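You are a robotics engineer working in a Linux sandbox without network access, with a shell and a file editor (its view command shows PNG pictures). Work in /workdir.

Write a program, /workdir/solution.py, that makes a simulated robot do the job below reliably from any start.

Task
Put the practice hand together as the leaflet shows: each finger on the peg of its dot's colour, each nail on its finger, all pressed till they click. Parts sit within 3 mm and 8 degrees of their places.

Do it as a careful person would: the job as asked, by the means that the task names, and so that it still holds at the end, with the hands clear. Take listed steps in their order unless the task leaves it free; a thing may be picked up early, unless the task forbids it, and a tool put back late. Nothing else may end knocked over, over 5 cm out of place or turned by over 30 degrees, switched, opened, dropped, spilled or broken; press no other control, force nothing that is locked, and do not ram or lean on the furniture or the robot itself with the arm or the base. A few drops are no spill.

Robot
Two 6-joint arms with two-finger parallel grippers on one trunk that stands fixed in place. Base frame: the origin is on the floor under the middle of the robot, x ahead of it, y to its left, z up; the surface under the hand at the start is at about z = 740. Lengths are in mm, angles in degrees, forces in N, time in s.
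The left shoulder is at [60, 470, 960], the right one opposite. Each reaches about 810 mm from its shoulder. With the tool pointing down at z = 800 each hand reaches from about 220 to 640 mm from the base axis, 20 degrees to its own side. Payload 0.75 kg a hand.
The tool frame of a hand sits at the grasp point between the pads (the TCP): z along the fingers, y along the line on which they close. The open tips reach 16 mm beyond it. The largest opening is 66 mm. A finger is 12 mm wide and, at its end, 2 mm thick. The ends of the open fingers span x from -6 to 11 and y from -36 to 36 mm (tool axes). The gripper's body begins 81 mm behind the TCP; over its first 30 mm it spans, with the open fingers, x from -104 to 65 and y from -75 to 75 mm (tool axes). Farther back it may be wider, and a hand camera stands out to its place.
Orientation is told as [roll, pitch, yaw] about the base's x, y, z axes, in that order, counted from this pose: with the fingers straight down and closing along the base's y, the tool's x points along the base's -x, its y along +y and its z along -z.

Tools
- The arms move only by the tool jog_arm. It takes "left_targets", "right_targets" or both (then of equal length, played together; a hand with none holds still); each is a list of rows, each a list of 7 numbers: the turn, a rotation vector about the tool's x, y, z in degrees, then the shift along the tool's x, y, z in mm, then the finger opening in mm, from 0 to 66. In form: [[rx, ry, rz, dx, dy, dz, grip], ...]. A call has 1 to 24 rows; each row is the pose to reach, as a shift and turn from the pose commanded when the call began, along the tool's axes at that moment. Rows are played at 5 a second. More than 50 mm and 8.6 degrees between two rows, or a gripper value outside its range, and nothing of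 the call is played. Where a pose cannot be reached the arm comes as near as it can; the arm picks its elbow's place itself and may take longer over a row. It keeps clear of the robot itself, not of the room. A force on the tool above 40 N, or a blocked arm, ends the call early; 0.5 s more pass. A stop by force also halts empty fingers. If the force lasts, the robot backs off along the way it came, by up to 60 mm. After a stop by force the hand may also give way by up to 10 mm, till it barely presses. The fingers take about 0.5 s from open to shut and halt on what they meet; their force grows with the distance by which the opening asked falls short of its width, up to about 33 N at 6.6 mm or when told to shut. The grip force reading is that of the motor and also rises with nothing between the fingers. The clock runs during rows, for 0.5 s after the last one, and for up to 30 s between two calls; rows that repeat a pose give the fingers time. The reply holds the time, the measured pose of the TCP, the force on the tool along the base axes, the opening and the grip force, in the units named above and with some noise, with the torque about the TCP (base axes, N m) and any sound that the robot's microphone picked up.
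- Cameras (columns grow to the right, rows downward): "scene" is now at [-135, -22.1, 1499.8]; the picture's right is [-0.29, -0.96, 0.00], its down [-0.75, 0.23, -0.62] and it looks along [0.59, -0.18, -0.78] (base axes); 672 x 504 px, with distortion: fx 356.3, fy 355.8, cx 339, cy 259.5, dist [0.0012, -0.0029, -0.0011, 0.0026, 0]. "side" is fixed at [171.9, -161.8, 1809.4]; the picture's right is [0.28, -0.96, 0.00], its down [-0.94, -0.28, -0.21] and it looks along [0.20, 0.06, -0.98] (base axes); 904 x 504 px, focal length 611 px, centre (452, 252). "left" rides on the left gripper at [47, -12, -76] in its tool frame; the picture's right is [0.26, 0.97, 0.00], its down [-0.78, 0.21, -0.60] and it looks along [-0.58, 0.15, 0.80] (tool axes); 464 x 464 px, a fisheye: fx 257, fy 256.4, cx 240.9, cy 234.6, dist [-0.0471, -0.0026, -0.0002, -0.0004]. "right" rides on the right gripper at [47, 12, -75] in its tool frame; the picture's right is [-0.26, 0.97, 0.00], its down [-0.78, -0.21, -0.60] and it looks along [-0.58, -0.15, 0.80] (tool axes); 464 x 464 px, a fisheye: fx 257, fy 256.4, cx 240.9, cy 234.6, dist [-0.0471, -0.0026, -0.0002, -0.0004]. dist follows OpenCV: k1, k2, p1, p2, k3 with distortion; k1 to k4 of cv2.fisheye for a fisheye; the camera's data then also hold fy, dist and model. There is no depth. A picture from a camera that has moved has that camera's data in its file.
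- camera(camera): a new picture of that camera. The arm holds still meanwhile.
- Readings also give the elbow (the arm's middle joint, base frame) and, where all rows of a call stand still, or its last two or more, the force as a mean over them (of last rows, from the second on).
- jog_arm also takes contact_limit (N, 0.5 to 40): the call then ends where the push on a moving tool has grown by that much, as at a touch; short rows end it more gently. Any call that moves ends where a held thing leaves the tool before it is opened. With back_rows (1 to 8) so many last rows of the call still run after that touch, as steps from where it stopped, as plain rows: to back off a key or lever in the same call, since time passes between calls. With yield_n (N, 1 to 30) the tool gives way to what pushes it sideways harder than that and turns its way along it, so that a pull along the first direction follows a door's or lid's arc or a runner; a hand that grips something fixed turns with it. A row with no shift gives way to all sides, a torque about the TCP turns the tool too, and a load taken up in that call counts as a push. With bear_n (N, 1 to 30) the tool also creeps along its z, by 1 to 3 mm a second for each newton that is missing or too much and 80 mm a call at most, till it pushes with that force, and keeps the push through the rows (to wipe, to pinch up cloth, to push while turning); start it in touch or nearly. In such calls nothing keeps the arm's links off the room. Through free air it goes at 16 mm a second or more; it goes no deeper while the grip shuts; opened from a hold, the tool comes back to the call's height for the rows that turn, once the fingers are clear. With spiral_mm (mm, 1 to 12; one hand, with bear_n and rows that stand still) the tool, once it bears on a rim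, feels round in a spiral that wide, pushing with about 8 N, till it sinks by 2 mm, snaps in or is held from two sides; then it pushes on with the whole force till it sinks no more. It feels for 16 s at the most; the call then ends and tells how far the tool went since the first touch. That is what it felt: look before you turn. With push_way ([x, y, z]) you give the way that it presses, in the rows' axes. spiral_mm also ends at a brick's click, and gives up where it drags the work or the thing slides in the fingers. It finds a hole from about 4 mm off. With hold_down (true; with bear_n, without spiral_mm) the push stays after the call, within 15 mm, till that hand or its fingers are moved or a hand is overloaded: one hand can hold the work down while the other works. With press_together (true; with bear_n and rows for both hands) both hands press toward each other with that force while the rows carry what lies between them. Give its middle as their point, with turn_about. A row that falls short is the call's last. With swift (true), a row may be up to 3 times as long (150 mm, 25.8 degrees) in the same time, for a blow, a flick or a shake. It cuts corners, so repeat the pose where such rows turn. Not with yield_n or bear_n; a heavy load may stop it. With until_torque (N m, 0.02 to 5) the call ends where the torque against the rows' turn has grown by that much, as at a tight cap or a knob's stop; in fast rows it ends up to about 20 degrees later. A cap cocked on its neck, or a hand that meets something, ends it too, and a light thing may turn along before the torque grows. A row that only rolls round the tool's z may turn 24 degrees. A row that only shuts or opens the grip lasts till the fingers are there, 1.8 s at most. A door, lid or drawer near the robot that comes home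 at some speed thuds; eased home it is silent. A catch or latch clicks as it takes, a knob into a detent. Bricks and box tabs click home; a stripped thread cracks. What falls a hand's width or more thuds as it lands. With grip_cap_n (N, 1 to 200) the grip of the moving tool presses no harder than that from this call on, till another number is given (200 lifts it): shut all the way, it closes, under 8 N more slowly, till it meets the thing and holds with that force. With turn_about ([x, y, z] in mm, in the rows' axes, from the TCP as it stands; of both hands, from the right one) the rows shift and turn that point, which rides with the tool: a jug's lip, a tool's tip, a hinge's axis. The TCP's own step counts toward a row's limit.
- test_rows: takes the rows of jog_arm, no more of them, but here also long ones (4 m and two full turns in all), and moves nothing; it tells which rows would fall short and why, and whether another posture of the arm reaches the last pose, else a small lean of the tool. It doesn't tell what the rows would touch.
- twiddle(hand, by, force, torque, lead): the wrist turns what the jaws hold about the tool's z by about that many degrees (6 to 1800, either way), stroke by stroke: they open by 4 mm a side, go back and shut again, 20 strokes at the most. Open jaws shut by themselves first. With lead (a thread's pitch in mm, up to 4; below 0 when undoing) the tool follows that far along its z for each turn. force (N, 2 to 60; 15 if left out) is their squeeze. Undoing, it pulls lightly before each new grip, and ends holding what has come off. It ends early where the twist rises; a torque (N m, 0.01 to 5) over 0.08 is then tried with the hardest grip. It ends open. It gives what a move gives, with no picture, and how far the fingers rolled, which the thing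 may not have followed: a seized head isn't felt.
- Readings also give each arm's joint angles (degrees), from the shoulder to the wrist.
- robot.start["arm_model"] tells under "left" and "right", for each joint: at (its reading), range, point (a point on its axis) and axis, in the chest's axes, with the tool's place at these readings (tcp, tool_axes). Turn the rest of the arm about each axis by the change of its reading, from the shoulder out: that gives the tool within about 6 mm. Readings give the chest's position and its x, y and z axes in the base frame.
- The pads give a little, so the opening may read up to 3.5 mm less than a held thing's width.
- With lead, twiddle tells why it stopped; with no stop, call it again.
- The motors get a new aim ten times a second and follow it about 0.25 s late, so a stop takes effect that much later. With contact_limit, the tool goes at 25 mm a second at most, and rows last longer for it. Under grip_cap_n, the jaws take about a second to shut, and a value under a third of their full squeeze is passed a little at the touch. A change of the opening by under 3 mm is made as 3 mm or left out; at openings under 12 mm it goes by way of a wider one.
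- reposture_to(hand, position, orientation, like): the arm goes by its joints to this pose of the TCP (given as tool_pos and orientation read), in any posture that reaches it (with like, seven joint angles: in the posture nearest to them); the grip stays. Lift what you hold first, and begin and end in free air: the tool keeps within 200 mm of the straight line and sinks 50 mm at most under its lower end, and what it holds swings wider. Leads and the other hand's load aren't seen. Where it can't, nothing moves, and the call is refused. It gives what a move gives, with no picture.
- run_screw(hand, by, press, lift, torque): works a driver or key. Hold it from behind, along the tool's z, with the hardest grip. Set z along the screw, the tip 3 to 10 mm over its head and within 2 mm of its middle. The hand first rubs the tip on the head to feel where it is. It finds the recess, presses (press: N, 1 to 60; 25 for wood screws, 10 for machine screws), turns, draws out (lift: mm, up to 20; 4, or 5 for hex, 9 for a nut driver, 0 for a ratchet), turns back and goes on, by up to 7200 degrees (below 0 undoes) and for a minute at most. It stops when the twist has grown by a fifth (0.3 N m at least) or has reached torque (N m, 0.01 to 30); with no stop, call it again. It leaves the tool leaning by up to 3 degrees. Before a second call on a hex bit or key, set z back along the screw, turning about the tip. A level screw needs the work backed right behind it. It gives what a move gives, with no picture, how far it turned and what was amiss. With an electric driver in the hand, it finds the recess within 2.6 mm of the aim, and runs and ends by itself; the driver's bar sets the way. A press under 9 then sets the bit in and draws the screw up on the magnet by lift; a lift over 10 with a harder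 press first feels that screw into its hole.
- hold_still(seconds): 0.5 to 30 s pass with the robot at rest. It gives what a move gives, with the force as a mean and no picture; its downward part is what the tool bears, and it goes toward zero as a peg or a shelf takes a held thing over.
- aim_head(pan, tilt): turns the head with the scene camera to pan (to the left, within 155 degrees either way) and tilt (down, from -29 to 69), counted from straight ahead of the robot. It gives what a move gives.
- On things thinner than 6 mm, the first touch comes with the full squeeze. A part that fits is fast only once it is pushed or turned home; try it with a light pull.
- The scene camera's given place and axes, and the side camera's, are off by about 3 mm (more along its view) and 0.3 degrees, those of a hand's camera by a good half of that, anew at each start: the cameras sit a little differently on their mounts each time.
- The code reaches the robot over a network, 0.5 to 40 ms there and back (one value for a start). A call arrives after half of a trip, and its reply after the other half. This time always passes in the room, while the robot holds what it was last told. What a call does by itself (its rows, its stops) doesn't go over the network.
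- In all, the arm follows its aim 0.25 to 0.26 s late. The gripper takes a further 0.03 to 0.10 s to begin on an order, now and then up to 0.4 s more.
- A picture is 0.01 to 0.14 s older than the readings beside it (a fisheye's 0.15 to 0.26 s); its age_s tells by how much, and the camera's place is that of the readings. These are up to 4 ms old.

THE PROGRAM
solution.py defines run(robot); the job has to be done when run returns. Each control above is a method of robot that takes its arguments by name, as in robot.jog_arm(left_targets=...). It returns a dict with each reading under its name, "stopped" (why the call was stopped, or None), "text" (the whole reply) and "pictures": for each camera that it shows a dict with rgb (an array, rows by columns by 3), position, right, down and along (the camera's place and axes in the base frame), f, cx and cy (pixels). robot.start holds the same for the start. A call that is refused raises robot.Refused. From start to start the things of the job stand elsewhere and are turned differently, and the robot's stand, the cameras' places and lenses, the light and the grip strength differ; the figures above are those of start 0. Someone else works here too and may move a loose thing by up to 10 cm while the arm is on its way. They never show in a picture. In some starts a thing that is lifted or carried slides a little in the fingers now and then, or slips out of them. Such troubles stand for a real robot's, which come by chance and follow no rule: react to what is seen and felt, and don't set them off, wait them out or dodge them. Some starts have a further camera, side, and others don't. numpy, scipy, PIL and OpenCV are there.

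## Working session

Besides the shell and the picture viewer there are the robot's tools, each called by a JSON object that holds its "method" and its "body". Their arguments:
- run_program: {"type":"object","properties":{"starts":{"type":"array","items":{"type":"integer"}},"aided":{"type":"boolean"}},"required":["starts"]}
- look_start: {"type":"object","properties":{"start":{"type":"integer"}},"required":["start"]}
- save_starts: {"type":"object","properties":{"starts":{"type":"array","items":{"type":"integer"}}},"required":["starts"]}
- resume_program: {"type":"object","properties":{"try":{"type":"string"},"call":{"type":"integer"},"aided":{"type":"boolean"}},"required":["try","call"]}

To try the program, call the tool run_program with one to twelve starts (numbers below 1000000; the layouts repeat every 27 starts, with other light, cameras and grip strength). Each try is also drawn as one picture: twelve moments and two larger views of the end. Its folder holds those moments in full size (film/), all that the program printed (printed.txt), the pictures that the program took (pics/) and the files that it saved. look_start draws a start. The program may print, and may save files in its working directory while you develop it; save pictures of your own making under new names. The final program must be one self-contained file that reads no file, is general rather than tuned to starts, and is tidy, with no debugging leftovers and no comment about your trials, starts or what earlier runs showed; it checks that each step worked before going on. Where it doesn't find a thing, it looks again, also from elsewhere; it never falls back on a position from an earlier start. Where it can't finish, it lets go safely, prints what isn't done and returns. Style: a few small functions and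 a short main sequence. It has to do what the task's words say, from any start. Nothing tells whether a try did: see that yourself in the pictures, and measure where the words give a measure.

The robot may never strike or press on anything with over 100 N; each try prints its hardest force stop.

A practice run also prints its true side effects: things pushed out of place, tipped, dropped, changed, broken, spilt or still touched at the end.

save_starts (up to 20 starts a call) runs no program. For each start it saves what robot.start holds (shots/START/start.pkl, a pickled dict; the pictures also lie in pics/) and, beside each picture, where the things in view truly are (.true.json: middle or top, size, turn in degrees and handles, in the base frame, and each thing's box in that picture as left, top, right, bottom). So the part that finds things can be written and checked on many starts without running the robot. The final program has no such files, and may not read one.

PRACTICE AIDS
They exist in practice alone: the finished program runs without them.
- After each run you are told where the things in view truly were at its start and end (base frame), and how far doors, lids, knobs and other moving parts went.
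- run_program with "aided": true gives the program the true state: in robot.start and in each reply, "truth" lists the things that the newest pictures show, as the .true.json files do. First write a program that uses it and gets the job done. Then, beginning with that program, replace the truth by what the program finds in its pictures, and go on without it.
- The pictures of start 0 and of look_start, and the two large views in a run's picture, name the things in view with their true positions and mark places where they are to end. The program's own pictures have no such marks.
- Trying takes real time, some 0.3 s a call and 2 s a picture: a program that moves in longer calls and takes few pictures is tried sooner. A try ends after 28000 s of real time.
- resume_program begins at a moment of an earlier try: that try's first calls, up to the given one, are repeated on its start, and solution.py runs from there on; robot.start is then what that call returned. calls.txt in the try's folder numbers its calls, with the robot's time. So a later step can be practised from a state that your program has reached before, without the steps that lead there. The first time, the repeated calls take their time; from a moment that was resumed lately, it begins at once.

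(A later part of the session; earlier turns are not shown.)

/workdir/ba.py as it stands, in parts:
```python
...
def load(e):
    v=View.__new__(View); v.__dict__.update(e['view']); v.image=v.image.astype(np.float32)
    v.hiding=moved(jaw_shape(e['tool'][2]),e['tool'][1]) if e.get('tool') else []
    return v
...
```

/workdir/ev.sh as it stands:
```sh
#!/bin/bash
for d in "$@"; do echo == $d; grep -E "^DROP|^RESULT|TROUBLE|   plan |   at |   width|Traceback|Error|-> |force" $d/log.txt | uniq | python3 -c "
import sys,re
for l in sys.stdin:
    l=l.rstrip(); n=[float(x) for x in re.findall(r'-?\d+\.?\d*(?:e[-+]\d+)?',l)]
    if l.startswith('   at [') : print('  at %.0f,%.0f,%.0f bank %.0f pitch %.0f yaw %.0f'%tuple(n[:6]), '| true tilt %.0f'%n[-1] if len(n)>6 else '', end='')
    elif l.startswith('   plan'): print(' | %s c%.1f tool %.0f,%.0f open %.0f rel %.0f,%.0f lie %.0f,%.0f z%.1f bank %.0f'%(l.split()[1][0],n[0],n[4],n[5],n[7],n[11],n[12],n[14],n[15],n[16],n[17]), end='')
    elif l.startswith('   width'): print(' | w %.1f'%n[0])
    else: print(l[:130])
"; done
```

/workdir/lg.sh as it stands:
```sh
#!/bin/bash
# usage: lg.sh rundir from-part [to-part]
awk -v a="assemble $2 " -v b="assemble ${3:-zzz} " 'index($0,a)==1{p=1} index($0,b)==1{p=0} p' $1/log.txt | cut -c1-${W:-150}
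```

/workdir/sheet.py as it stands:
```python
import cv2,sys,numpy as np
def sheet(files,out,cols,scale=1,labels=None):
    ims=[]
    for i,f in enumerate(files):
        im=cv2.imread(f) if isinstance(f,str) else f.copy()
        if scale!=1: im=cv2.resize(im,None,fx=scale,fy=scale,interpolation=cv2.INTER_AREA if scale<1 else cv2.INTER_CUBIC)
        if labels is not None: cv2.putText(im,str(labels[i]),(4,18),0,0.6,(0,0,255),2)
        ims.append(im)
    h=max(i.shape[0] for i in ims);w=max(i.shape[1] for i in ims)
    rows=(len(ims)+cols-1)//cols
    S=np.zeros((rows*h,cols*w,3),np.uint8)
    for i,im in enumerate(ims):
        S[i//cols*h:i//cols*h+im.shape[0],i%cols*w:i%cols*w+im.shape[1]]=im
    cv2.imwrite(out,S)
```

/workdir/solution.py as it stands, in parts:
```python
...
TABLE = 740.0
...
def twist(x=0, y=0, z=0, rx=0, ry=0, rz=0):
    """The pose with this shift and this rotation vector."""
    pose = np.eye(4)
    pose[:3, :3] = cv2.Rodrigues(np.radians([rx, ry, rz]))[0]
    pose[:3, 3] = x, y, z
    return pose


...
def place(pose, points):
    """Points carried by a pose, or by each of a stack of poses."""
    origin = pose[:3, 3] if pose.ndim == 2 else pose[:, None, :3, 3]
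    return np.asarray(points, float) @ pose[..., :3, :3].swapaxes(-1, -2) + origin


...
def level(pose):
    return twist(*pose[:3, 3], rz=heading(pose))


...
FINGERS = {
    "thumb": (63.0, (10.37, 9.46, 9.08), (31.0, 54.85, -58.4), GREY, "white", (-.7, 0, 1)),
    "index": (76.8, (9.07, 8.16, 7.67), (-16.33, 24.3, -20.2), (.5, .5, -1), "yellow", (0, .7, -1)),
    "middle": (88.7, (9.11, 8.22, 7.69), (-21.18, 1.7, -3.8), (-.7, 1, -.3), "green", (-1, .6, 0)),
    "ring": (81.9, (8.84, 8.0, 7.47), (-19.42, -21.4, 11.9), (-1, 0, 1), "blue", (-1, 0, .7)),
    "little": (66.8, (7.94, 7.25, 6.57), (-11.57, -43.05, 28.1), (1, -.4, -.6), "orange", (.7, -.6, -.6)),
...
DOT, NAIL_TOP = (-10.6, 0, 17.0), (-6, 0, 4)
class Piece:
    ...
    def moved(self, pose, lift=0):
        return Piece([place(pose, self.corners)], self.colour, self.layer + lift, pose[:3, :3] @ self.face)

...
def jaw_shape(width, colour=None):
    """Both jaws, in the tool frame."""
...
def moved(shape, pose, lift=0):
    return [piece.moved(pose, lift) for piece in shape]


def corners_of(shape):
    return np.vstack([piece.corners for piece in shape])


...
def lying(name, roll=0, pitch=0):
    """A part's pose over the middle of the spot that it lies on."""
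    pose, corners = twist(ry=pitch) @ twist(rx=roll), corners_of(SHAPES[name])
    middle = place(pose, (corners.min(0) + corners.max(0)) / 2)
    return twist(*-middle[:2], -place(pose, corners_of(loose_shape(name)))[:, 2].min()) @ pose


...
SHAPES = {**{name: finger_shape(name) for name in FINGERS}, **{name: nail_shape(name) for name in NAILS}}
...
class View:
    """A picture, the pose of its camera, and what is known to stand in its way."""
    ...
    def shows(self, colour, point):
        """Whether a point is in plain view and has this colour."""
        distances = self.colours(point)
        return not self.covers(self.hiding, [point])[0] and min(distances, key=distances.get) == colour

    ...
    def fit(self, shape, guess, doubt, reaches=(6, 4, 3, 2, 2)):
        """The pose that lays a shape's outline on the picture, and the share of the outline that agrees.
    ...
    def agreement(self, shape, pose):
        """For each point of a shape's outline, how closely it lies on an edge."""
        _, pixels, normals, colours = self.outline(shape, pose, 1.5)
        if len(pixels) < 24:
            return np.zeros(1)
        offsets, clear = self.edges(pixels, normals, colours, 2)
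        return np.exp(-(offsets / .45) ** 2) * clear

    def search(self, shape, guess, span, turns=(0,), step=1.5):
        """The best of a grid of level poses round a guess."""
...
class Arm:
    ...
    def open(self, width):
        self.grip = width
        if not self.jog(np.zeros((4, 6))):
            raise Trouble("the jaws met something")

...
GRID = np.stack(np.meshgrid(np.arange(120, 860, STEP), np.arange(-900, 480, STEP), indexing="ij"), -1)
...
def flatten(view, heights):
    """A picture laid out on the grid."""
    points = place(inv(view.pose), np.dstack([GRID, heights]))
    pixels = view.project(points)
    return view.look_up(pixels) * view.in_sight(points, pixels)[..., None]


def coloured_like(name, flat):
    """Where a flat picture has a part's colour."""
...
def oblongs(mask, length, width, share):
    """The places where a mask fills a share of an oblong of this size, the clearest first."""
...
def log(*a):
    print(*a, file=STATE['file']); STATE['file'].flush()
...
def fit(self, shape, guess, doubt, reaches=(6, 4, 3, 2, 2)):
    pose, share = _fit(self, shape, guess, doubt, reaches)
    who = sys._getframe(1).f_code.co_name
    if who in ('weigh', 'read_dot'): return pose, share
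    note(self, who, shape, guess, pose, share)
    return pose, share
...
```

```bash
cd /workdir && ./ev.sh runs/053_start2057 | head -60; W=190 ./lg.sh runs/053_start2057 thumb index | grep -B8 -A3 "met something" | cut -c1-230
```

```text
== runs/053_start2057
  at 487,-72,750 bank -90 pitch 0 yaw 141  | r c0.0 tool 0,0 open 30 rel -48,0 lie 289,-170 z749.5 bank -42 | w 17.3
  at 301,-198,752 bank -98 pitch 1 yaw 114  | r c0.0 tool 0,0 open 30 rel -48,0 lie 310,-309 z749.4 bank -42 | w 15.5
  at 324,-288,750 bank 90 pitch 0 yaw 24  | r c0.0 tool 0,0 open 30 rel -48,0 lie 310,-351 z749.5 bank 42 | w 17.3
  at 311,-360,743 bank -94 pitch 6 yaw -24  | r c0.0 tool 0,0 open 30 rel 48,-4 lie 321,-416 z749.4 bank -42 | w 15.8
  at 326,-424,750 bank -90 pitch 0 yaw 56  | r c0.0 tool 0,0 open 30 rel 48,0 lie 329,-510 z749.5 bank -42 | w 17.3
  at 321,-509,745 bank 96 pitch 4 yaw 121  | r c0.0 tool 0,0 open 30 rel 48,2 lie 390,-551 z749.3 bank 42 | w 15.8
TROUBLE it does not come to lie well call 158
   -> False clicks 0 of 0 askew [ 0. -0.] []
  at 390,-544,750 bank 90 pitch 0 yaw -28  | r c0.3 tool 0,0 open 30 rel -48,0 lie 316,-641 z749.5 bank 42 | w 15.8
  at 318,-632,752 bank 99 pitch 1 yaw -143  | r c0.2 tool 0,0 open 30 rel -48,-0 lie 289,-670 z749.5 bank 42 | w 15.5
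TROUBLE the base is not where it was call 222
  at 284,-669,754 bank 104 pitch -1 yaw -117  | r c0.1 tool 0,0 open 30 rel 48,-1 lie 288,-646 z749.5 bank 42 | w 15.5
TROUBLE the base is not where it was call 245
  at 261,-641,750 bank 90 pitch 0 yaw -178  | r c0.1 tool 0,0 open 30 rel 48,0 lie 308,-686 z749.5 bank 42 | w 17.3
TROUBLE the base is not where it was call 267
  at 309,-692,750 bank 90 pitch 0 yaw -179  | r c0.2 tool 0,0 open 30 rel 48,0 lie 370,-611 z749.5 bank 42 | w 16.2
TROUBLE the base is not where it was call 288
  at 371,-602,750 bank 90 pitch 0 yaw -28  | r c0.3 tool 0,0 open 30 rel -48,0 lie 312,-554 z749.5 bank 42 | w 17.3
TROUBLE it does not come to lie well call 308
   -> False clicks 0 of 0 askew [ 0. -0.] []
  at 315,-561,745 bank -93 pitch 1 yaw -1  | r c0.8 tool 0,0 open 30 rel 48,-1 lie 332,-646 z749.4 bank -42 | w 15.1
  at 343,-651,757 bank -176 pitch -8 yaw -6  | r c1.8 tool -0,30 open 30 rel 2,-76 lie 340,-664 z796.1 bank -0       349 ['move', 'move'] [353.0, -649.8, 751.4] F [-0.7, -0.2, 2.9] w 29.9 ['stopped in row 8 (right hand): the force on the to
TROUBLE the right arm met something call 350
   -> False clicks 0 of 0 askew [ 0. -0.] []
TROUBLE the base is not where it was call 361
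  at 343,-651,757 bank -175 pitch -9 yaw -5  | r c2.2 tool 0,30 open 30 rel 3,-75 lie 320,-684 z796.1 bank 0       369 ['move', 'move'] [345.1, -645.4, 753.0] F [-0.1, 0.8, 6.1] w 29.9 ['stopped in row 10 (right hand): the force on the to
TROUBLE the right arm met something call 370
   -> False clicks 0 of 0 askew [ 0. -0.] []
TROUBLE the base is not where it was call 381
  at 339,-659,750 bank -90 pitch 0 yaw -8  | r c0.7 tool 0,0 open 30 rel 48,0 lie 312,-566 z749.5 bank -42 | w 15.8
  at 313,-554,753 bank -99 pitch 2 yaw -6  | r c1.1 tool -0,0 open 30 rel 48,-1 lie 352,-586 z749.5 bank -42 | w 14.8
TROUBLE the base is not where it was call 430
  at 355,-572,748 bank -80 pitch 2 yaw -6  | r c0.8 tool 0,0 open 30 rel 48,-1 lie 352,-666 z749.6 bank -42 | w 17.3
TROUBLE the base is not where it was call 448
  at 348,-666,750 bank -90 pitch 0 yaw -7  | r c0.7 tool -0,15 open 30 rel 49,10 lie 384,-721 z749.5 bank -42 | w 17.3
TROUBLE the base is not where it was call 470
  at 385,-720,750 bank -90 pitch 0 yaw -34  | r c0.7 tool 0,0 open 30 rel 48,0 lie 312,-686 z749.5 bank -42 | w 17.3
TROUBLE the base is not where it was call 495
   at None []
  at 610,-97,739 bank 0 pitch 0 yaw -112  | r c2.6 tool 8,30 open 30 rel -1,30 lie 500,-152 z740.0 bank 0 | w 20.2
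TROUBLE it does not come to lie well call 526
   -> False clicks 0 of 0 askew [ 0. -0.] []
  at 499,-151,741 bank 0 pitch 0 yaw -94  | w 20.2
   -> True clicks 1 of 1 askew [0.04 0.18] []
  at 304,170,739 bank 0 pitch 0 yaw 158  | l c0.0 tool 0,0 open 30 rel 0,0 lie 299,7 z740.0 bank 0 | w 16.6
  at 297,4,740 bank 0 pitch 0 yaw -62  | w 17.3
   -> True clicks 2 of 2 askew [0.12 0.46] []
TROUBLE the base is not where it was call 657
  at 313,-693,751 bank -96 pitch -2 yaw -2  | r c0.0 tool 0,0 open 30 rel 48,1 lie 341,-583 z749.4 bank -42 | w 15.1
  at 337,-580,740 bank 0 pitch 0 yaw 32  | w 17.3
   -> True clicks 3 of 3 askew [-0.03 -0.11] []
  at 414,38,740 bank 0 pitch 0 yaw 24  | l c0.0 tool 0,0 open 30 rel 0,0 lie 396,-20 z740.0 bank 0 | w 15.5
  at 394,-22,740 bank 0 pitch 0 yaw -31  | w 16.9
   -> True clicks 4 of 4 askew [0.06 0.22] []
  at 263,-128,741 bank 0 pitch 0 yaw -178  | r c0.0 tool 0,0 open 30 rel 0,0 lie 287,-120 z740.0 bank 0 | w 15.1
  at 286,-122,741 bank 0 pitch 0 yaw -179  | w 15.1
   -> True clicks 5 of 5 askew [-0.06 -0.23] []
 | w 14.8
   -> True clicks 6 of 6 askew [-0.05  0.05] []
   [70] refit other 0.50 n120 [-1.98  1.47 -0.03 -0.    0.01  2.2 ]
   [70] refit other 0.73 n114 [  0.82  -3.27 -16.8   -1.79   9.95  -2.57]
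         mv pick_up r miss [ 2.92 -0.27  2.05] st 459 want [ 1.03  9.1  -5.44] short [-0.22  0.38  0.1   0.08  0.14 -0.24] trim [-0.05 -0.07  0.04 -0.02 -0.12 -0.06] slack [0.14 0.25 0.31 0.
   [71] refit other 0.66 n138 [ 0.63  0.57  2.44  0.09  0.07 -0.35]
   [71] refit other 0.71 n143 [ 1.87  1.46 -0.23 -8.99  6.    0.13]
take_hold right call 347 clock 752.3 real 617
         mv creep r miss [18.09 -1.77 11.73] st 447 want [-1.03  0.36  3.5 ] short [-1.1   1.68  1.48  0.01 -0.23  0.1 ] trim [-0.52  0.63  0.73 -0.02 -0.16 -0.04] slack [0.22 0.33 0.39 0.03
       349 ['move', 'move'] [353.0, -649.8, 751.4] F [-0.7, -0.2, 2.9] w 29.9 ['stopped in row 8 (right hand): the force on the tool passed its limit at 41 N (the readings are from']
TROUBLE the right arm met something call 350
         mv travel r miss [-2.94 -0.14 -5.85] st 417 want [-31.55 -50.07   8.33] short [ 0.4  -0.49 -0.62  0.1   0.17  0.03] trim [-0.52  0.63  0.73 -0.02 -0.16 -0.04] slack [0.22 0.33 0.39 
   rectangle 250 0.35 [ 460. -292.  740.    0.    0.    0.]
   [72] survey base 0.96 n109 [ 2.38 -1.45 -0.    0.01  0.02  0.03]
--
   [76] refit other 0.69 n120 [  1.09  -1.25 -11.44  -9.07   7.24  -2.31]
         mv pick_up r miss [-5.94  0.22 -1.81] st 444 want [ 3.94  6.02 -2.32] short [ 0.33 -0.64 -0.05 -0.02 -0.82  0.01] trim [-0.39  0.4   0.33  0.01 -0.48 -0.03] slack [0.31 0.29 0.32 0.
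   [77] refit other 0.62 n146 [-0.71  2.3   1.86 -0.04  0.08  3.35]
   [77] refit other 0.72 n150 [ 1.21 -0.44 -1.18 -0.66  4.52 -1.82]
take_hold right call 366 clock 788.3 real 646
         mv creep r miss [7.13 2.7  9.9 ] st 435 want [-0.86 -0.05  2.31] short [-0.8   1.48  0.22 -0.32 -0.77  0.72] trim [-0.67  0.4   0.38 -0.06 -0.74  0.2 ] slack [0.39 0.29 0.35 0.05 0.
         mv creep r miss [7.28 2.55 9.54] st 435 want [-0.8   1.48  0.22] short [-0.82  1.58  0.02 -0.22 -0.42  0.93] trim [-0.96  1.1   0.38 -0.1  -0.82  0.56] slack [0.46 0.37 0.36 0.09 0.
       369 ['move', 'move'] [345.1, -645.4, 753.0] F [-0.1, 0.8, 6.1] w 29.9 ['stopped in row 10 (right hand): the force on the tool passed its limit at 40 N (the readings are fro']
TROUBLE the right arm met something call 370
         mv travel r miss [-5.8  -6.4  -7.34] st 417 want [-33.37 -48.11   3.95] short [ 1.46 -0.71 -0.67  0.11  1.17 -0.21] trim [-0.96  1.1   0.38 -0.1  -0.82  0.56] slack [0.46 0.37 0.36 
   rectangle 250 0.35 [ 460. -292.  740.    0.    0.    0.]
   [78] survey base 0.94 n109 [ 2.41 -1.45 -0.    0.01  0.02 -0.01]
```

```bash
cd /workdir && ./ev.sh runs/053_start2053 | head -60; W=190 ./lg.sh runs/053_start2053 white pink | grep -B8 -A3 "met something" | cut -c1-230
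```

```text
== runs/053_start2053
  at 238,125,740 bank 0 pitch 0 yaw -108  | l c1.6 tool -8,-15 open 30 rel 0,-15 lie 316,13 z740.0 bank 0 | w 20.4
  at 310,16,740 bank 0 pitch 0 yaw -61 TROUBLE it is not where it was call 58
   -> False clicks 0 of 0 askew [ 0. -0.] []
  at 408,34,740 bank 0 pitch 0 yaw -41  | l c0.6 tool 0,0 open 30 rel 0,0 lie 347,4 z740.0 bank 0 | w 18.5
  at 343,6,740 bank 0 pitch 0 yaw -30  | w 20.4
   -> True clicks 1 of 1 askew [0.37 1.45] []
  at 472,-43,740 bank 0 pitch 0 yaw -179  | r c0.6 tool 0,15 open 30 rel 0,15 lie 382,-80 z740.0 bank 0 | w 17.0
  at 380,-80,740 bank 0 pitch 0 yaw 180  | w 17.4
   -> True clicks 2 of 2 askew [0.05 0.19] []
  at 405,228,740 bank 0 pitch 0 yaw 58  | l c0.0 tool 0,0 open 30 rel 0,0 lie 320,-4 z740.0 bank 0 | w 15.5
  at 316,-3,740 bank 0 pitch 0 yaw -89  | w 17.4
   -> True clicks 3 of 3 askew [-0.23 -0.93] []
  at 496,57,740 bank 0 pitch 0 yaw 158  | l c0.6 tool 0,15 open 30 rel 0,15 lie 344,-40 z740.0 bank 0 | w 15.9
  at 338,-35,740 bank 0 pitch 0 yaw 151  | w 16.6
   -> True clicks 4 of 4 askew [-0.05 -0.21] []
  at 381,0,740 bank 0 pitch 0 yaw 147  | w 15.2
   -> True clicks 5 of 5 askew [-0.08 -0.33] []
 | w 14.8
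TROUBLE it slipped out of the jaws call 426
   -> False clicks 5 of 5 askew [-0.  0.] []
  at 329,-363,758 bank -180 pitch 0 yaw -168  | r c3.5 tool -0,45 open 37 rel 0,-45 lie 345,-36 z748.1 bank -90       451 ['move', 'move'] [339.6, -376.5, 769.3] F [-1.1, 0.2, -0.4] w 37.7 ['stopped in row 9 (right hand): the force on the to
TROUBLE the right arm met something call 452
   -> False clicks 5 of 5 askew [-0.  0.] []
  at 329,-363,758 bank 180 pitch 0 yaw -167  | r c3.6 tool 0,45 open 37 rel 0,-45 lie 406,-702 z748.1 bank -90       470 ['move', 'move'] [339.8, -375.4, 772.2] F [-2.6, 0.9, 4.1] w 37.7 ['stopped in row 9 (right hand): the force on the too
TROUBLE the right arm met something call 471
   -> False clicks 5 of 5 askew [-0.  0.] []
  at 329,-363,758 bank -180 pitch 0 yaw -168  | r c3.6 tool 0,30 open 37 rel 0,-60 lie 464,-175 z764.8 bank 90 | w 26.6
TROUBLE it slipped out of the jaws call 496
   -> False clicks 5 of 5 askew [-0.  0.] []
  at 350,-324,758 bank 180 pitch 0 yaw 116  | r c0.5 tool 0,0 open 27 rel 0,0 lie 397,-415 z744.5 bank -180 | w 14.8
  at 396,-414,744 bank 180 pitch -0 yaw 121  | r c1.2 tool 0,0 open 27 rel 0,0 lie 440,-414 z744.5 bank 180 | w 14.8
  at 438,-414,744 bank 180 pitch 0 yaw 90  | r c1.0 tool 0,0 open 27 rel 0,0 lie 443,-425 z744.5 bank 180 | w 14.8
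TROUBLE it slipped out of the jaws call 563
   -> False clicks 5 of 5 askew [-0.  0.] []
  at 453,-415,747 bank 0 pitch -22 yaw -30  | w 14.8
   -> True clicks 6 of 6 askew [ 0.77 -0.7 ] []
 | w 14.8
   -> True clicks 7 of 7 askew [-0.5   0.56] []
 | w 17.8
   -> True clicks 8 of 8 askew [-1.01  1.57] []
 | w 12.9
   -> True clicks 9 of 9 askew [ 0.11 -0.15] []
 | w 14.4
   -> True clicks 10 of 10 askew [ 0.02 -0.02] []
take_hold right call 444 clock 845.2 real 714
         mv creep r miss [ 4.24 -5.84  2.74] st 317 want [2.12 1.72 0.34] short [ 1.09  0.7  -0.07  0.01  0.15 -0.69] trim [ 0.41  0.24 -0.   -0.   -0.03 -0.34] slack [0.19 0.19 0.12 0.05 0.
         mv creep r miss [ 4.36 -5.82  2.96] st 317 want [ 1.09  0.7  -0.07] short [ 1.15  0.7  -0.08 -0.08  0.08 -0.66] trim [ 0.9   0.46 -0.   -0.   -0.02 -0.54] slack [0.26 0.27 0.12 0.05
         mv creep r miss [ 4.52 -5.72  2.96] st 317 want [ 1.15  0.7  -0.08] short [ 1.09  0.64  0.08  0.1  -0.03 -1.  ] trim [ 1.    0.64 -0.   -0.   -0.02 -0.94] slack [0.34 0.34 0.12 0.05
         mv creep r miss [ 5.26 -5.44  2.75] st 317 want [1.09 0.64 0.08] short [ 1.01  0.64  0.1  -0.05  0.13 -1.14] trim [ 1.    0.83 -0.   -0.   -0.02 -1.42] slack [0.41 0.42 0.12 0.05 0.
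         mv creep r miss [ 3.96 -6.03  2.55] st 317 want [1.01 0.64 0.1 ] short [ 1.06  0.59  0.13  0.39 -0.04 -1.06] trim [ 1.    0.98 -0.   -0.   -0.03 -1.85] slack [0.49 0.49 0.12 0.05 0.
         mv creep r miss [ 4.82 -5.89  1.81] st 317 want [1.06 0.59 0.13] short [ 0.98  0.56  0.1   0.14  0.3  -1.08] trim [ 1.    1.12  0.02  0.03 -0.03 -2.3 ] slack [0.5  0.5  0.13 0.07 0.
       451 ['move', 'move'] [339.6, -376.5, 769.3] F [-1.1, 0.2, -0.4] w 37.7 ['stopped in row 9 (right hand): the force on the tool passed its limit at 40 N (the readings are from']
TROUBLE the right arm met something call 452
         mv travel r miss [ 2.82  1.33 -1.26] st 417 want [-49.41 -35.06 -24.53] short [-0.45 -0.27  0.04 -0.17 -0.    2.63] trim [ 1.    1.12  0.02  0.03 -0.03 -2.3 ] slack [0.5  0.5  0.13 
   rectangle 250 0.26 [ 368. -250.  740.    0.    0.    0.]
   [93] survey base 0.90 n235 [ 0.5  -0.51  0.01 -0.   -0.01 -0.04]
--
         mv pick_up r miss [-0.31  4.78 -1.23] st 322 want [-0.01 -0.49  0.55] short [-0.88 -0.51  0.35 -0.19 -0.18  2.04] trim [ 1.    1.01  0.09 -0.01 -0.06 -1.6 ] slack [0.5  0.5  0.19 0.
   [97] refit other 0.98 n63 [ 1.09 -0.92 -0.09  0.03 -0.01 -3.62]
   [97] refit other 0.97 n63 [-0.11  0.22  0.58  2.14 -0.94  0.47]
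         mv pick_up r miss [-4.01  5.55 -2.92] st 320 want [1.3  1.45 0.9 ] short [-1.06 -0.74  0.1   0.05 -0.14  0.97] trim [ 0.56  0.77  0.11 -0.   -0.09 -1.22] slack [0.42 0.42 0.2  0.05 
   [98] refit other 0.93 n71 [ 0.44 -1.56  0.1   0.03  0.   -0.33]
   [98] refit other 0.92 n71 [-0.04  0.1   0.33  1.61  0.31  0.08]
take_hold right call 469 clock 896.6 real 760
       470 ['move', 'move'] [339.8, -375.4, 772.2] F [-2.6, 0.9, 4.1] w 37.7 ['stopped in row 9 (right hand): the force on the tool passed its limit at 45 N (the readings are from']
TROUBLE the right arm met something call 471
         mv travel r miss [ 1.93 -0.07 -1.55] st 417 want [-49.38 -34.35 -23.84] short [-0.16 -0.41  0.13 -0.19  0.03  1.62] trim [ 0.56  0.77  0.11 -0.   -0.09 -1.22] slack [0.42 0.42 0.2  
   rectangle 250 0.26 [ 368. -250.  740.    0.    0.    0.]
   [99] survey base 0.89 n235 [ 0.49 -0.49  0.01 -0.   -0.01 -0.06]
```

```bash
cd /workdir && W=170 ./lg.sh runs/053_start2057 thumb index | grep -v " mv " | sed -n 1,75p; cat ov.py
```

```text
assemble thumb call 4 clock 1.5 real 2
   rectangle 250 0.36 [ 460. -292.  740.    0.    0.    0.]
   [2] survey base 0.97 n109 [ 2.39 -1.42 -0.    0.01  0.02  0.01]
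   rectangle 52 0.37 [ 463.99 -621.13  740.      0.      0.      9.  ]
fetch thumb call 8 clock 12.6 real 10
locate thumb call 8 clock 12.6 real 10
calibrate left call 8 clock 12.6 real 11
   [3] calibrate base 0.95 n198 [ 1.24 -2.58 -3.95  1.15  1.36 -0.45]
   [4] calibrate base 0.95 n194 [-0.78  0.59  0.08  0.05 -0.14  0.02]
   [5] calibrate base 0.96 n162 [-1.12  1.6  -0.02  0.    0.4  -0.38]
   [6] calibrate base 0.94 n201 [ 0.31  0.41 -0.34  0.07 -0.2   0.14]
  look_at [322. 162.] left
   [7] look other 0.50 n8 [0. 0. 0. 0. 0. 0.]
   [7] read_dot index 0.99 n67 [ 0.  0.  0.  0.  0. -0.]
calibrate right call 20 clock 36.5 real 31
   [8] calibrate base 0.97 n418 [-0.01 -1.45  1.53  1.69 -1.32 -0.55]
   [9] calibrate base 0.97 n457 [ 0.04  0.56 -0.22 -0.14 -0.01 -0.06]
   [10] calibrate base 0.97 n456 [ 0.06  0.21 -0.06  0.14 -0.07 -0.11]
   [11] calibrate base 0.98 n476 [ 0.05  0.04  0.12 -0.04  0.07 -0.  ]
  look_at [494. -86.] right
   [12] look other 0.50 n8 [0. 0. 0. 0. 0. 0.]
examine thumb call 30 clock 52.5 real 46
   fits [(19, 35), (18, -97), (14, -34), (11, -37)]
  look_at [504.78 -95.81] right
   [13] look other 0.50 n10 [0. 0. 0. 0. 0. 0.]
   [13] find_hand base 0.81 n144 [-0.88 -0.43  1.66  0.03 -0.    0.01]
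   [13] find_hand base 0.81 n144 [ 0.12  0.   -0.1   0.    0.01 -0.  ]
   [13] examine thumb 0.28 n88 [-0.  0.  0. -0. -0. -0.]
   at [486.9 -72.3 750.4 -90.    0.  141. ] []
   at [486.9 -72.3 750.4 -90.    0.  141. ] []
plan_relay thumb call 32 clock 56.6 real 51
   plan right cost 0.0 tool [506.6 -98.3 761.7   0.    0.  -39. ] open 30.0 release [ 308.  -195.6  762.8  -48.     0.   -60. ] lie [ 289.4 -169.8  749.5  -42.     0.   1
pick_up thumb right call 32 clock 56.6 real 51
   [14] refit other 0.64 n95 [ 0.46 -0.63  1.15 -0.01  0.01  1.34]
   [14] refit other 0.78 n103 [-0.78 -0.05 -1.5   1.42 13.01  0.3 ]
   [15] refit other 0.66 n103 [1.46 1.35 0.49 0.01 0.02 3.92]
   [15] refit other 0.78 n111 [-0.08 -0.05 -2.16  2.23 11.68  0.37]
take_hold right call 37 clock 66.1 real 57
   width 17.3 off [-0.21 -0.49 -0.62 -0.17 -0.02 -0.08]
put_down thumb right call 45 clock 82.3 real 68
locate thumb call 51 clock 98.7 real 83
  look_at [ 300. -200.] right
   [16] look other 0.50 n8 [0. 0. 0. 0. 0. 0.]
examine thumb call 54 clock 105.7 real 90
   fits [(37, -102), (36, 46), (12, 7), (8, 91)]
  look_at [ 307.29 -228.08] right
   [17] look other 0.50 n10 [0. 0. 0. 0. 0. 0.]
   [17] find_hand base 0.94 n266 [ 0.83  0.37 -1.41 -0.12 -0.14 -0.09]
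   [17] find_hand base 0.94 n266 [ 0.01 -0.   -0.06 -0.08 -0.1   0.02]
   [17] examine thumb 0.54 n69 [ 0.  0.  0.  0. -0. -0.]
   at [ 301.4 -197.6  752.4  -98.4    0.9  114.4] []
   at [ 301.4 -197.6  752.4  -98.4    0.9  114.4] []
plan_relay thumb call 56 clock 109.3 real 95
   plan right cost 0.0 tool [ 307.4 -229.7  763.     0.     0.   -65.6] open 30.0 release [ 284.2 -328.   762.8  -48.     0.5 -150.8] lie [ 310.2 -309.4  749.4  -42.     
pick_up thumb right call 56 clock 109.3 real 95
   [18] refit other 0.51 n91 [-1.78 -1.09 -2.32  0.04 -0.03 -0.04]
   [18] refit other 0.76 n91 [ 0.21  1.44 -6.24  4.71  6.37  1.41]
   [19] refit other 0.64 n103 [-1.04  0.23 -0.8   0.02 -0.    1.25]
   [19] refit other 0.62 n104 [-0.46  0.26 -0.73 -0.68  0.31  0.29]
take_hold right call 62 clock 120.7 real 102
   width 15.5 off [-0.18 -0.58  0.62  0.01 -0.04  0.26]
put_down thumb right call 68 clock 132.9 real 110
locate thumb call 76 clock 153.9 real 127
  look_at [ 280. -320.] right
   [20] look other 0.50 n9 [0. 0. 0. 0. 0. 0.]
examine thumb call 79 clock 163.0 real 134
   fits [(25, 89), (16, -88), (15, -107), (10, -49)]
  look_at [ 299.2  -308.02] right
   [21] look other 0.50 n10 [0. 0. 0. 0. 0. 0.]
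   [21] find_hand base 0.96 n213 [ 0.55  1.86 -0.25 -0.01  0.08  0.05]
   [21] find_hand base 0.96 n213 [ 0.03 -0.04 -0.09 -0.03 -0.01  0.02]
   [21] examine thumb 0.34 n83 [-0.  0.  0. -0. -0. -0.]
   at [ 323.6 -287.6  750.4   90.     0.    23.8] []
   at [ 323.6 -287.6  750.4   90.     0.    23.8] []
plan_relay thumb call 81 clock 165.9 real 137
import sys,glob
from sheet import sheet
f=sorted(glob.glob(sys.argv[1]+'/ov_*.jpg'))
if len(sys.argv)>2: f=[x for x in f if eval(sys.argv[2],dict(i=int(x.split('ov_')[1][:3]),t=x.split('ov_')[1][4:-4]))]
cols=int(sys.argv[3]) if len(sys.argv)>3 else 4
sheet(f,'view/a.png',cols,min(1,1800/cols/928),[x.split('ov_')[1][:-4] for x in f])
```

```bash
cd /workdir && python3 ov.py runs/053_start2057 "i in (2,12,13,14,16,17,20,21)" 4
```

```text
(no output)
```

View /workdir/view/a.png

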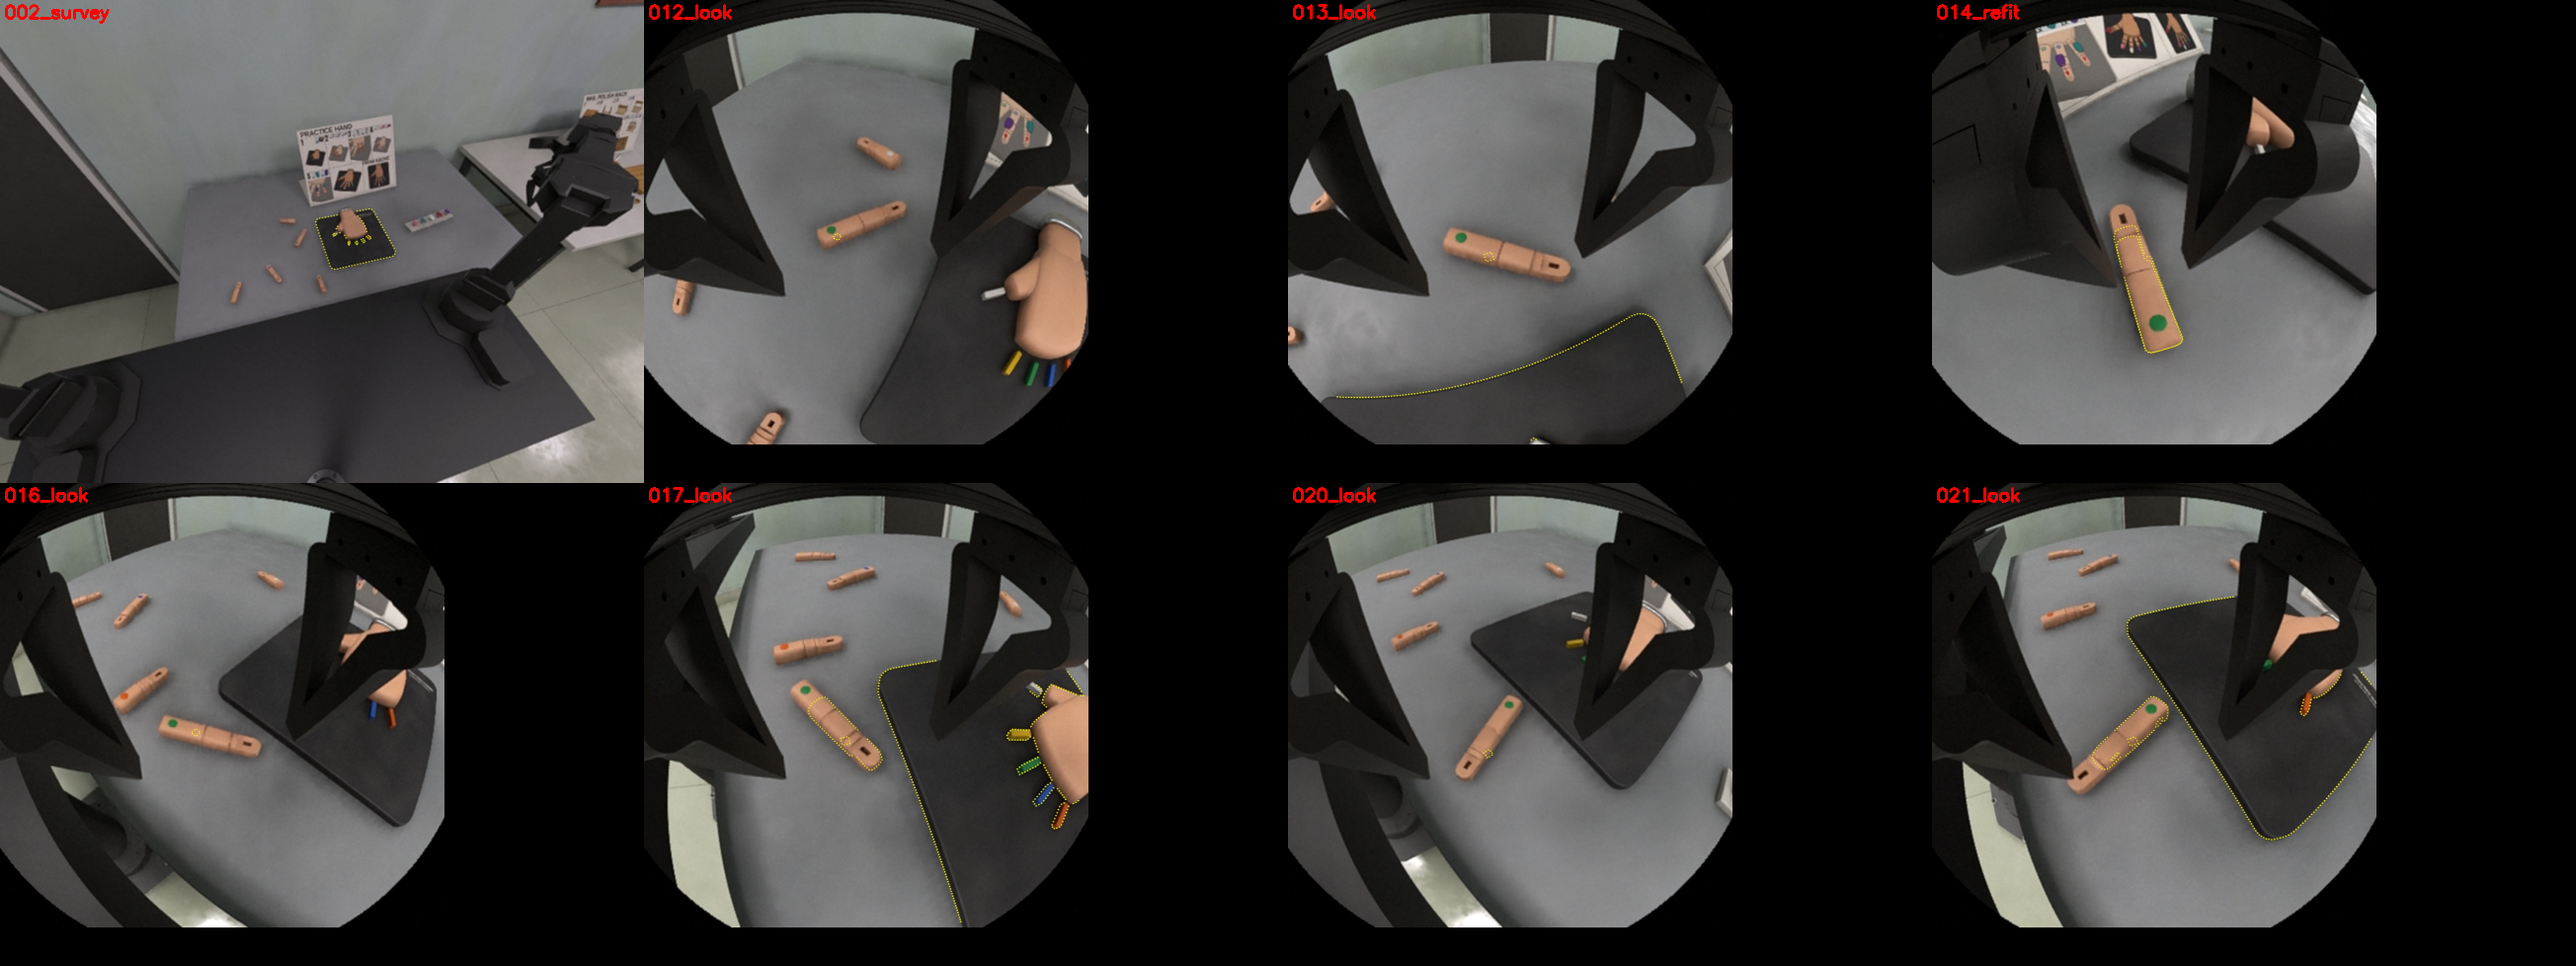

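```bash
cd /workdir && cat > v40.py <<'E'
import pickle,sys,glob,time
import numpy as np
import solution as S
from solution import *
S.View.fit=S._fit
def mk(e):
    v=View.__new__(View); v.__dict__.update(e['view']); v.image=v.image.astype(np.float32)
    v.hiding=moved(jaw_shape(e['tool'][2]),e['tool'][1]); return v
def old(mounted,view,spot):
    found=[(45,None,None)]
    for name,turn in itertools.product((n for n in FINGERS if n not in mounted),(0,180)):
        pose,share=view.fit(SHAPES[name],spot@twist(rz=turn)@lying(name),(6,6,2,.3,.3,8),(8,6,4,2,2))
        if share>.72 and view.shows(FINGERS[name][4],place(pose,DOT)):
            found.append((view.agreement(SHAPES[name],pose).sum(),name,level(pose)))
    return max(found,key=first)
def new(mounted,view,spot):
    found=[(45,None,None)]
    for name,turn in itertools.product((n for n in FINGERS if n not in mounted),(0,180)):
        guess=view.search(SHAPES[name],spot@twist(rz=turn)@lying(name),14,(-4,0,4),2)
        pose,share=view.fit(SHAPES[name],guess,(6,6,2,.3,.3,8),(8,6,4,2,2))
        if share>.72 and view.shows(FINGERS[name][4],place(pose,DOT)):
            found.append((view.agreement(SHAPES[name],pose).sum(),name,level(pose)))
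    return max(found,key=first)
def new2(mounted,view,spot):
    found=[(45,None,None)]
    for name,turn,shift in itertools.product((n for n in FINGERS if n not in mounted),(0,180),(-10,0,10)):
        pose,share=view.fit(SHAPES[name],spot@twist(shift,rz=turn)@lying(name),(6,6,2,.3,.3,8),(8,6,4,2,2))
        if share>.72 and view.shows(FINGERS[name][4],place(pose,DOT)):
            found.append((view.agreement(SHAPES[name],pose).sum(),name,level(pose)))
    return max(found,key=first)
import collections
C=collections.Counter(); T=collections.Counter()
for d in sys.argv[1:]:
    L=pickle.load(open(d+'/log.pkl','rb'))
    for k,e in enumerate(L):
        if e['tag']!='look': continue
        todo=[n for n in FINGERS if n not in e['mounted']]
        if not todo: continue
        v=mk(e); target=e['fits'][0][2][:2,3]; name=todo[0]
        h=np.full(GRID.shape[:2],TABLE+9.)
        mask=coloured_like(name,flatten(v,h))
        for spot in oblongs(mask,*np.ptp(corners_of(SHAPES[name]),axis=0)[:2],.25):
            if norm(spot[:2,3]-target)>35: continue
            spot=twist(z=TABLE)@spot
            r=[]
            for f in (old,new,new2):
                t=time.time(); r.append(f(e['mounted'],v,spot)); T[f.__name__]+=time.time()-t
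            key=tuple(x[1] is not None for x in r); C[key]+=1
            if len({x[1] for x in r})>1 or key==(False,)*3: print(d[-14:],k,name,[(round(x[0]),x[1]) for x in r],flush=True)
print(C,T)
E
python3 v40.py runs/053_start* runs/052_start*
```

```text
/053_start2039 28 index [(45, None), (45, None), (45, None)]
/053_start2053 34 index [(45, None), (45, None), (45, None)]
/053_start2053 34 index [(45, None), (45, None), (45, None)]
/053_start2053 60 ring [(45, None), (45, None), (45, None)]
/053_start2054 27 index [(45, None), (45, None), (45, None)]
/053_start2055 27 index [(45, None), (45, None), (45, None)]
/053_start2057 12 thumb [(45, None), (110, 'middle'), (110, 'middle')]
/053_start2057 13 thumb [(45, None), (149, 'middle'), (148, 'middle')]
/053_start2057 16 thumb [(45, None), (124, 'middle'), (125, 'middle')]
/053_start2057 17 thumb [(45, None), (145, 'middle'), (146, 'middle')]
/053_start2057 20 thumb [(45, None), (137, 'middle'), (137, 'middle')]
/053_start2057 21 thumb [(45, None), (157, 'middle'), (156, 'middle')]
/053_start2057 24 thumb [(45, None), (45, None), (45, None)]
/053_start2057 25 thumb [(45, None), (45, None), (45, None)]
/053_start2057 28 thumb [(45, None), (118, 'middle'), (118, 'middle')]
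/053_start2057 29 thumb [(45, None), (163, 'middle'), (45, None)]
/053_start2057 32 thumb [(45, None), (45, None), (45, None)]
/053_start2057 33 thumb [(45, None), (45, None), (45, None)]
/053_start2057 38 thumb [(45, None), (102, 'middle'), (103, 'middle')]
/053_start2057 39 thumb [(45, None), (171, 'middle'), (172, 'middle')]
/053_start2057 42 thumb [(45, None), (123, 'middle'), (125, 'middle')]
/053_start2057 43 thumb [(45, None), (160, 'middle'), (160, 'middle')]
/053_start2057 46 thumb [(45, None), (118, 'middle'), (118, 'middle')]
/053_start2057 47 thumb [(45, None), (144, 'middle'), (144, 'middle')]
/053_start2057 50 thumb [(45, None), (122, 'middle'), (121, 'middle')]
/053_start2057 51 thumb [(45, None), (149, 'middle'), (150, 'middle')]
/053_start2057 54 thumb [(45, None), (45, None), (45, None)]
/053_start2057 55 thumb [(45, None), (45, None), (45, None)]
/053_start2057 58 thumb [(45, None), (45, None), (45, None)]
/053_start2057 59 thumb [(45, None), (45, None), (45, None)]
/053_start2057 64 thumb [(45, None), (45, None), (45, None)]
/053_start2057 65 thumb [(45, None), (45, None), (45, None)]
/053_start2057 68 thumb [(45, None), (45, None), (45, None)]
/053_start2057 69 thumb [(45, None), (45, None), (45, None)]
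/053_start2057 74 thumb [(45, None), (45, None), (45, None)]
/053_start2057 75 thumb [(45, None), (45, None), (45, None)]
/053_start2057 80 thumb [(45, None), (45, None), (45, None)]
/053_start2057 81 thumb [(45, None), (45, None), (45, None)]
/053_start2057 84 thumb [(45, None), (45, None), (45, None)]
/053_start2057 85 thumb [(45, None), (45, None), (45, None)]
/053_start2057 88 thumb [(45, None), (45, None), (45, None)]
/053_start2057 89 thumb [(45, None), (45, None), (45, None)]
/053_start2057 92 thumb [(45, None), (45, None), (45, None)]
/053_start2057 93 thumb [(45, None), (45, None), (45, None)]
/053_start2057 96 thumb [(45, None), (45, None), (45, None)]
/053_start2057 97 thumb [(45, None), (45, None), (45, None)]
/053_start2057 100 thumb [(45, None), (45, None), (45, None)]
/053_start2057 101 thumb [(45, None), (45, None), (45, None)]
/053_start2057 104 thumb [(45, None), (45, None), (45, None)]
/053_start2057 134 middle [(45, None), (45, None), (45, None)]
/053_start2057 135 middle [(45, None), (45, None), (45, None)]
/053_start2060 37 middle [(45, None), (45, None), (45, None)]
/052_start2039 28 index [(45, None), (45, None), (45, None)]
/052_start2039 28 index [(45, None), (45, None), (45, None)]
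/052_start2043 14 thumb [(45, None), (45, None), (45, None)]
/052_start2044 14 thumb [(45, None), (45, None), (45, None)]
/052_start2044 27 index [(45, None), (45, None), (45, None)]
/052_start2052 14 thumb [(45, None), (45, None), (45, None)]
Counter({(True, True, True): 248, (False, False, False): 42, (False, True, True): 15, (False, True, False): 1}) Counter({'new2': 113.64638304710388, 'new': 60.641722440719604, 'old': 38.552462339401245})
```

```bash
cd /workdir && for d in runs/04[6-9]_start* runs/05[0-3]_start*; do awk -v d=$d '/^examine (thumb|index|middle|ring|little)/{n=$2; f=1} f&&/fits/{fits=$0} f&&/^   at /{print d, n, fits, $0; f=0}' $d/log.txt; done | grep -v 053_start2057 | cut -c1-170; python3 - <<'E'
import sys; sys.path.insert(0,'/workdir')
from sheet import sheet
sheet(['runs/053_start2039/ov_028_look.jpg','runs/053_start2053/ov_034_look.jpg','runs/053_start2054/ov_027_look.jpg','runs/053_start2060/ov_037_look.jpg','runs/052_start2043/ov_014_look.jpg','runs/052_start2052/ov_014_look.jpg','runs/053_start2053/ov_060_look.jpg','runs/053_start2055/ov_027_look.jpg'],'view/a.png',4,.48,list('abcdefgh'))
E
```

```text
runs/046_start2003 thumb    fits [(27, 41), (16, -102), (5, 84), (4, 3)]    at [ 505.1  -87.6  753.  -103.1   -0.7  140.8] []
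runs/046_start2003 thumb    fits [(23, -91), (18, 90), (17, 95), (16, -86)]    at None []
runs/046_start2003 middle    fits [(54, 86), (46, 72), (34, -91), (34, -92)]    at [277.9  -3.3 751.8  98.6  -1.6  84. ] []
runs/046_start2003 middle    fits [(57, 95), (45, 35), (45, 12), (43, -168)]    at [ 305.  -239.1  749.8   96.4    0.6  -57.2] []
runs/046_start2003 middle    fits [(75, 93), (44, 41), (42, 13), (38, -42)]    at [ 302.  -278.6  749.1   90.     0.    -0.4] []
runs/047_start2003 thumb    fits [(17, 35), (17, -96), (12, -32), (11, 171)]    at None []
runs/048_start2030 thumb    fits [(21, 37), (21, -97), (14, -32), (11, 9)]    at [484.  -69.7 750.8 -95.8   3.3 140.5] []
runs/048_start2030 thumb    fits [(18, -85), (17, -93), (14, 91), (12, -62)]    at None []
runs/048_start2030 thumb    fits [(26, -90), (25, 92), (18, -59), (13, -90)]    at [309.7 179.  750.4 -90.    0.  155.9] []
runs/048_start2030 middle    fits [(52, 86), (47, 58), (39, -92), (34, 171)]    at [279.  -31.7 749.1  90.    0.   90.1] []
runs/049_start2003 thumb    fits [(26, -88), (22, 93), (13, -61), (8, -89)]    at [299.6 160.6 750.4  90.    0.  160.1] [([621.0, -66.0, 748.0], -143.0, 0)]
runs/049_start2003 thumb    fits [(24, 90), (18, -48), (14, -99), (6, 96)]    at [ 444.3 -140.4  745.1   94.5    4.3    3.7] [([621.0, -66.0, 748.0], -143.0, 0)]
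runs/049_start2003 thumb    fits [(23, -45), (22, 100), (15, 43), (13, -94)]    at None [([621.0, -66.0, 748.0], -143.0, 0)]
runs/049_start2003 thumb    fits [(19, 36), (19, -95), (13, -31), (12, -39)]    at None [([621.0, -66.0, 748.0], -143.0, 0)]
runs/049_start2003 thumb    fits [(17, 27), (6, -42), (2, 16), (0, 92)]    at [ 443.3 -126.   751.5   24.4   -3.1  146.1] [([472.0, -136.0, 757.0], 122.0, 24)]
runs/049_start2003 thumb    fits [(21, 44), (20, 91), (10, -92), (9, -91)]    at [ 445.2 -121.5  750.4   90.     0.   146.8] [([476.0, -126.0, 751.0], 150.0, 90)]
runs/049_start2003 index    fits [(37, 40), (36, 96), (35, 13), (33, -44)]    at [ 297.8 -235.4  743.7  -89.4    1.2  -57.2] [([287.0, -201.0, 749.0], -58.0, 90)]
```

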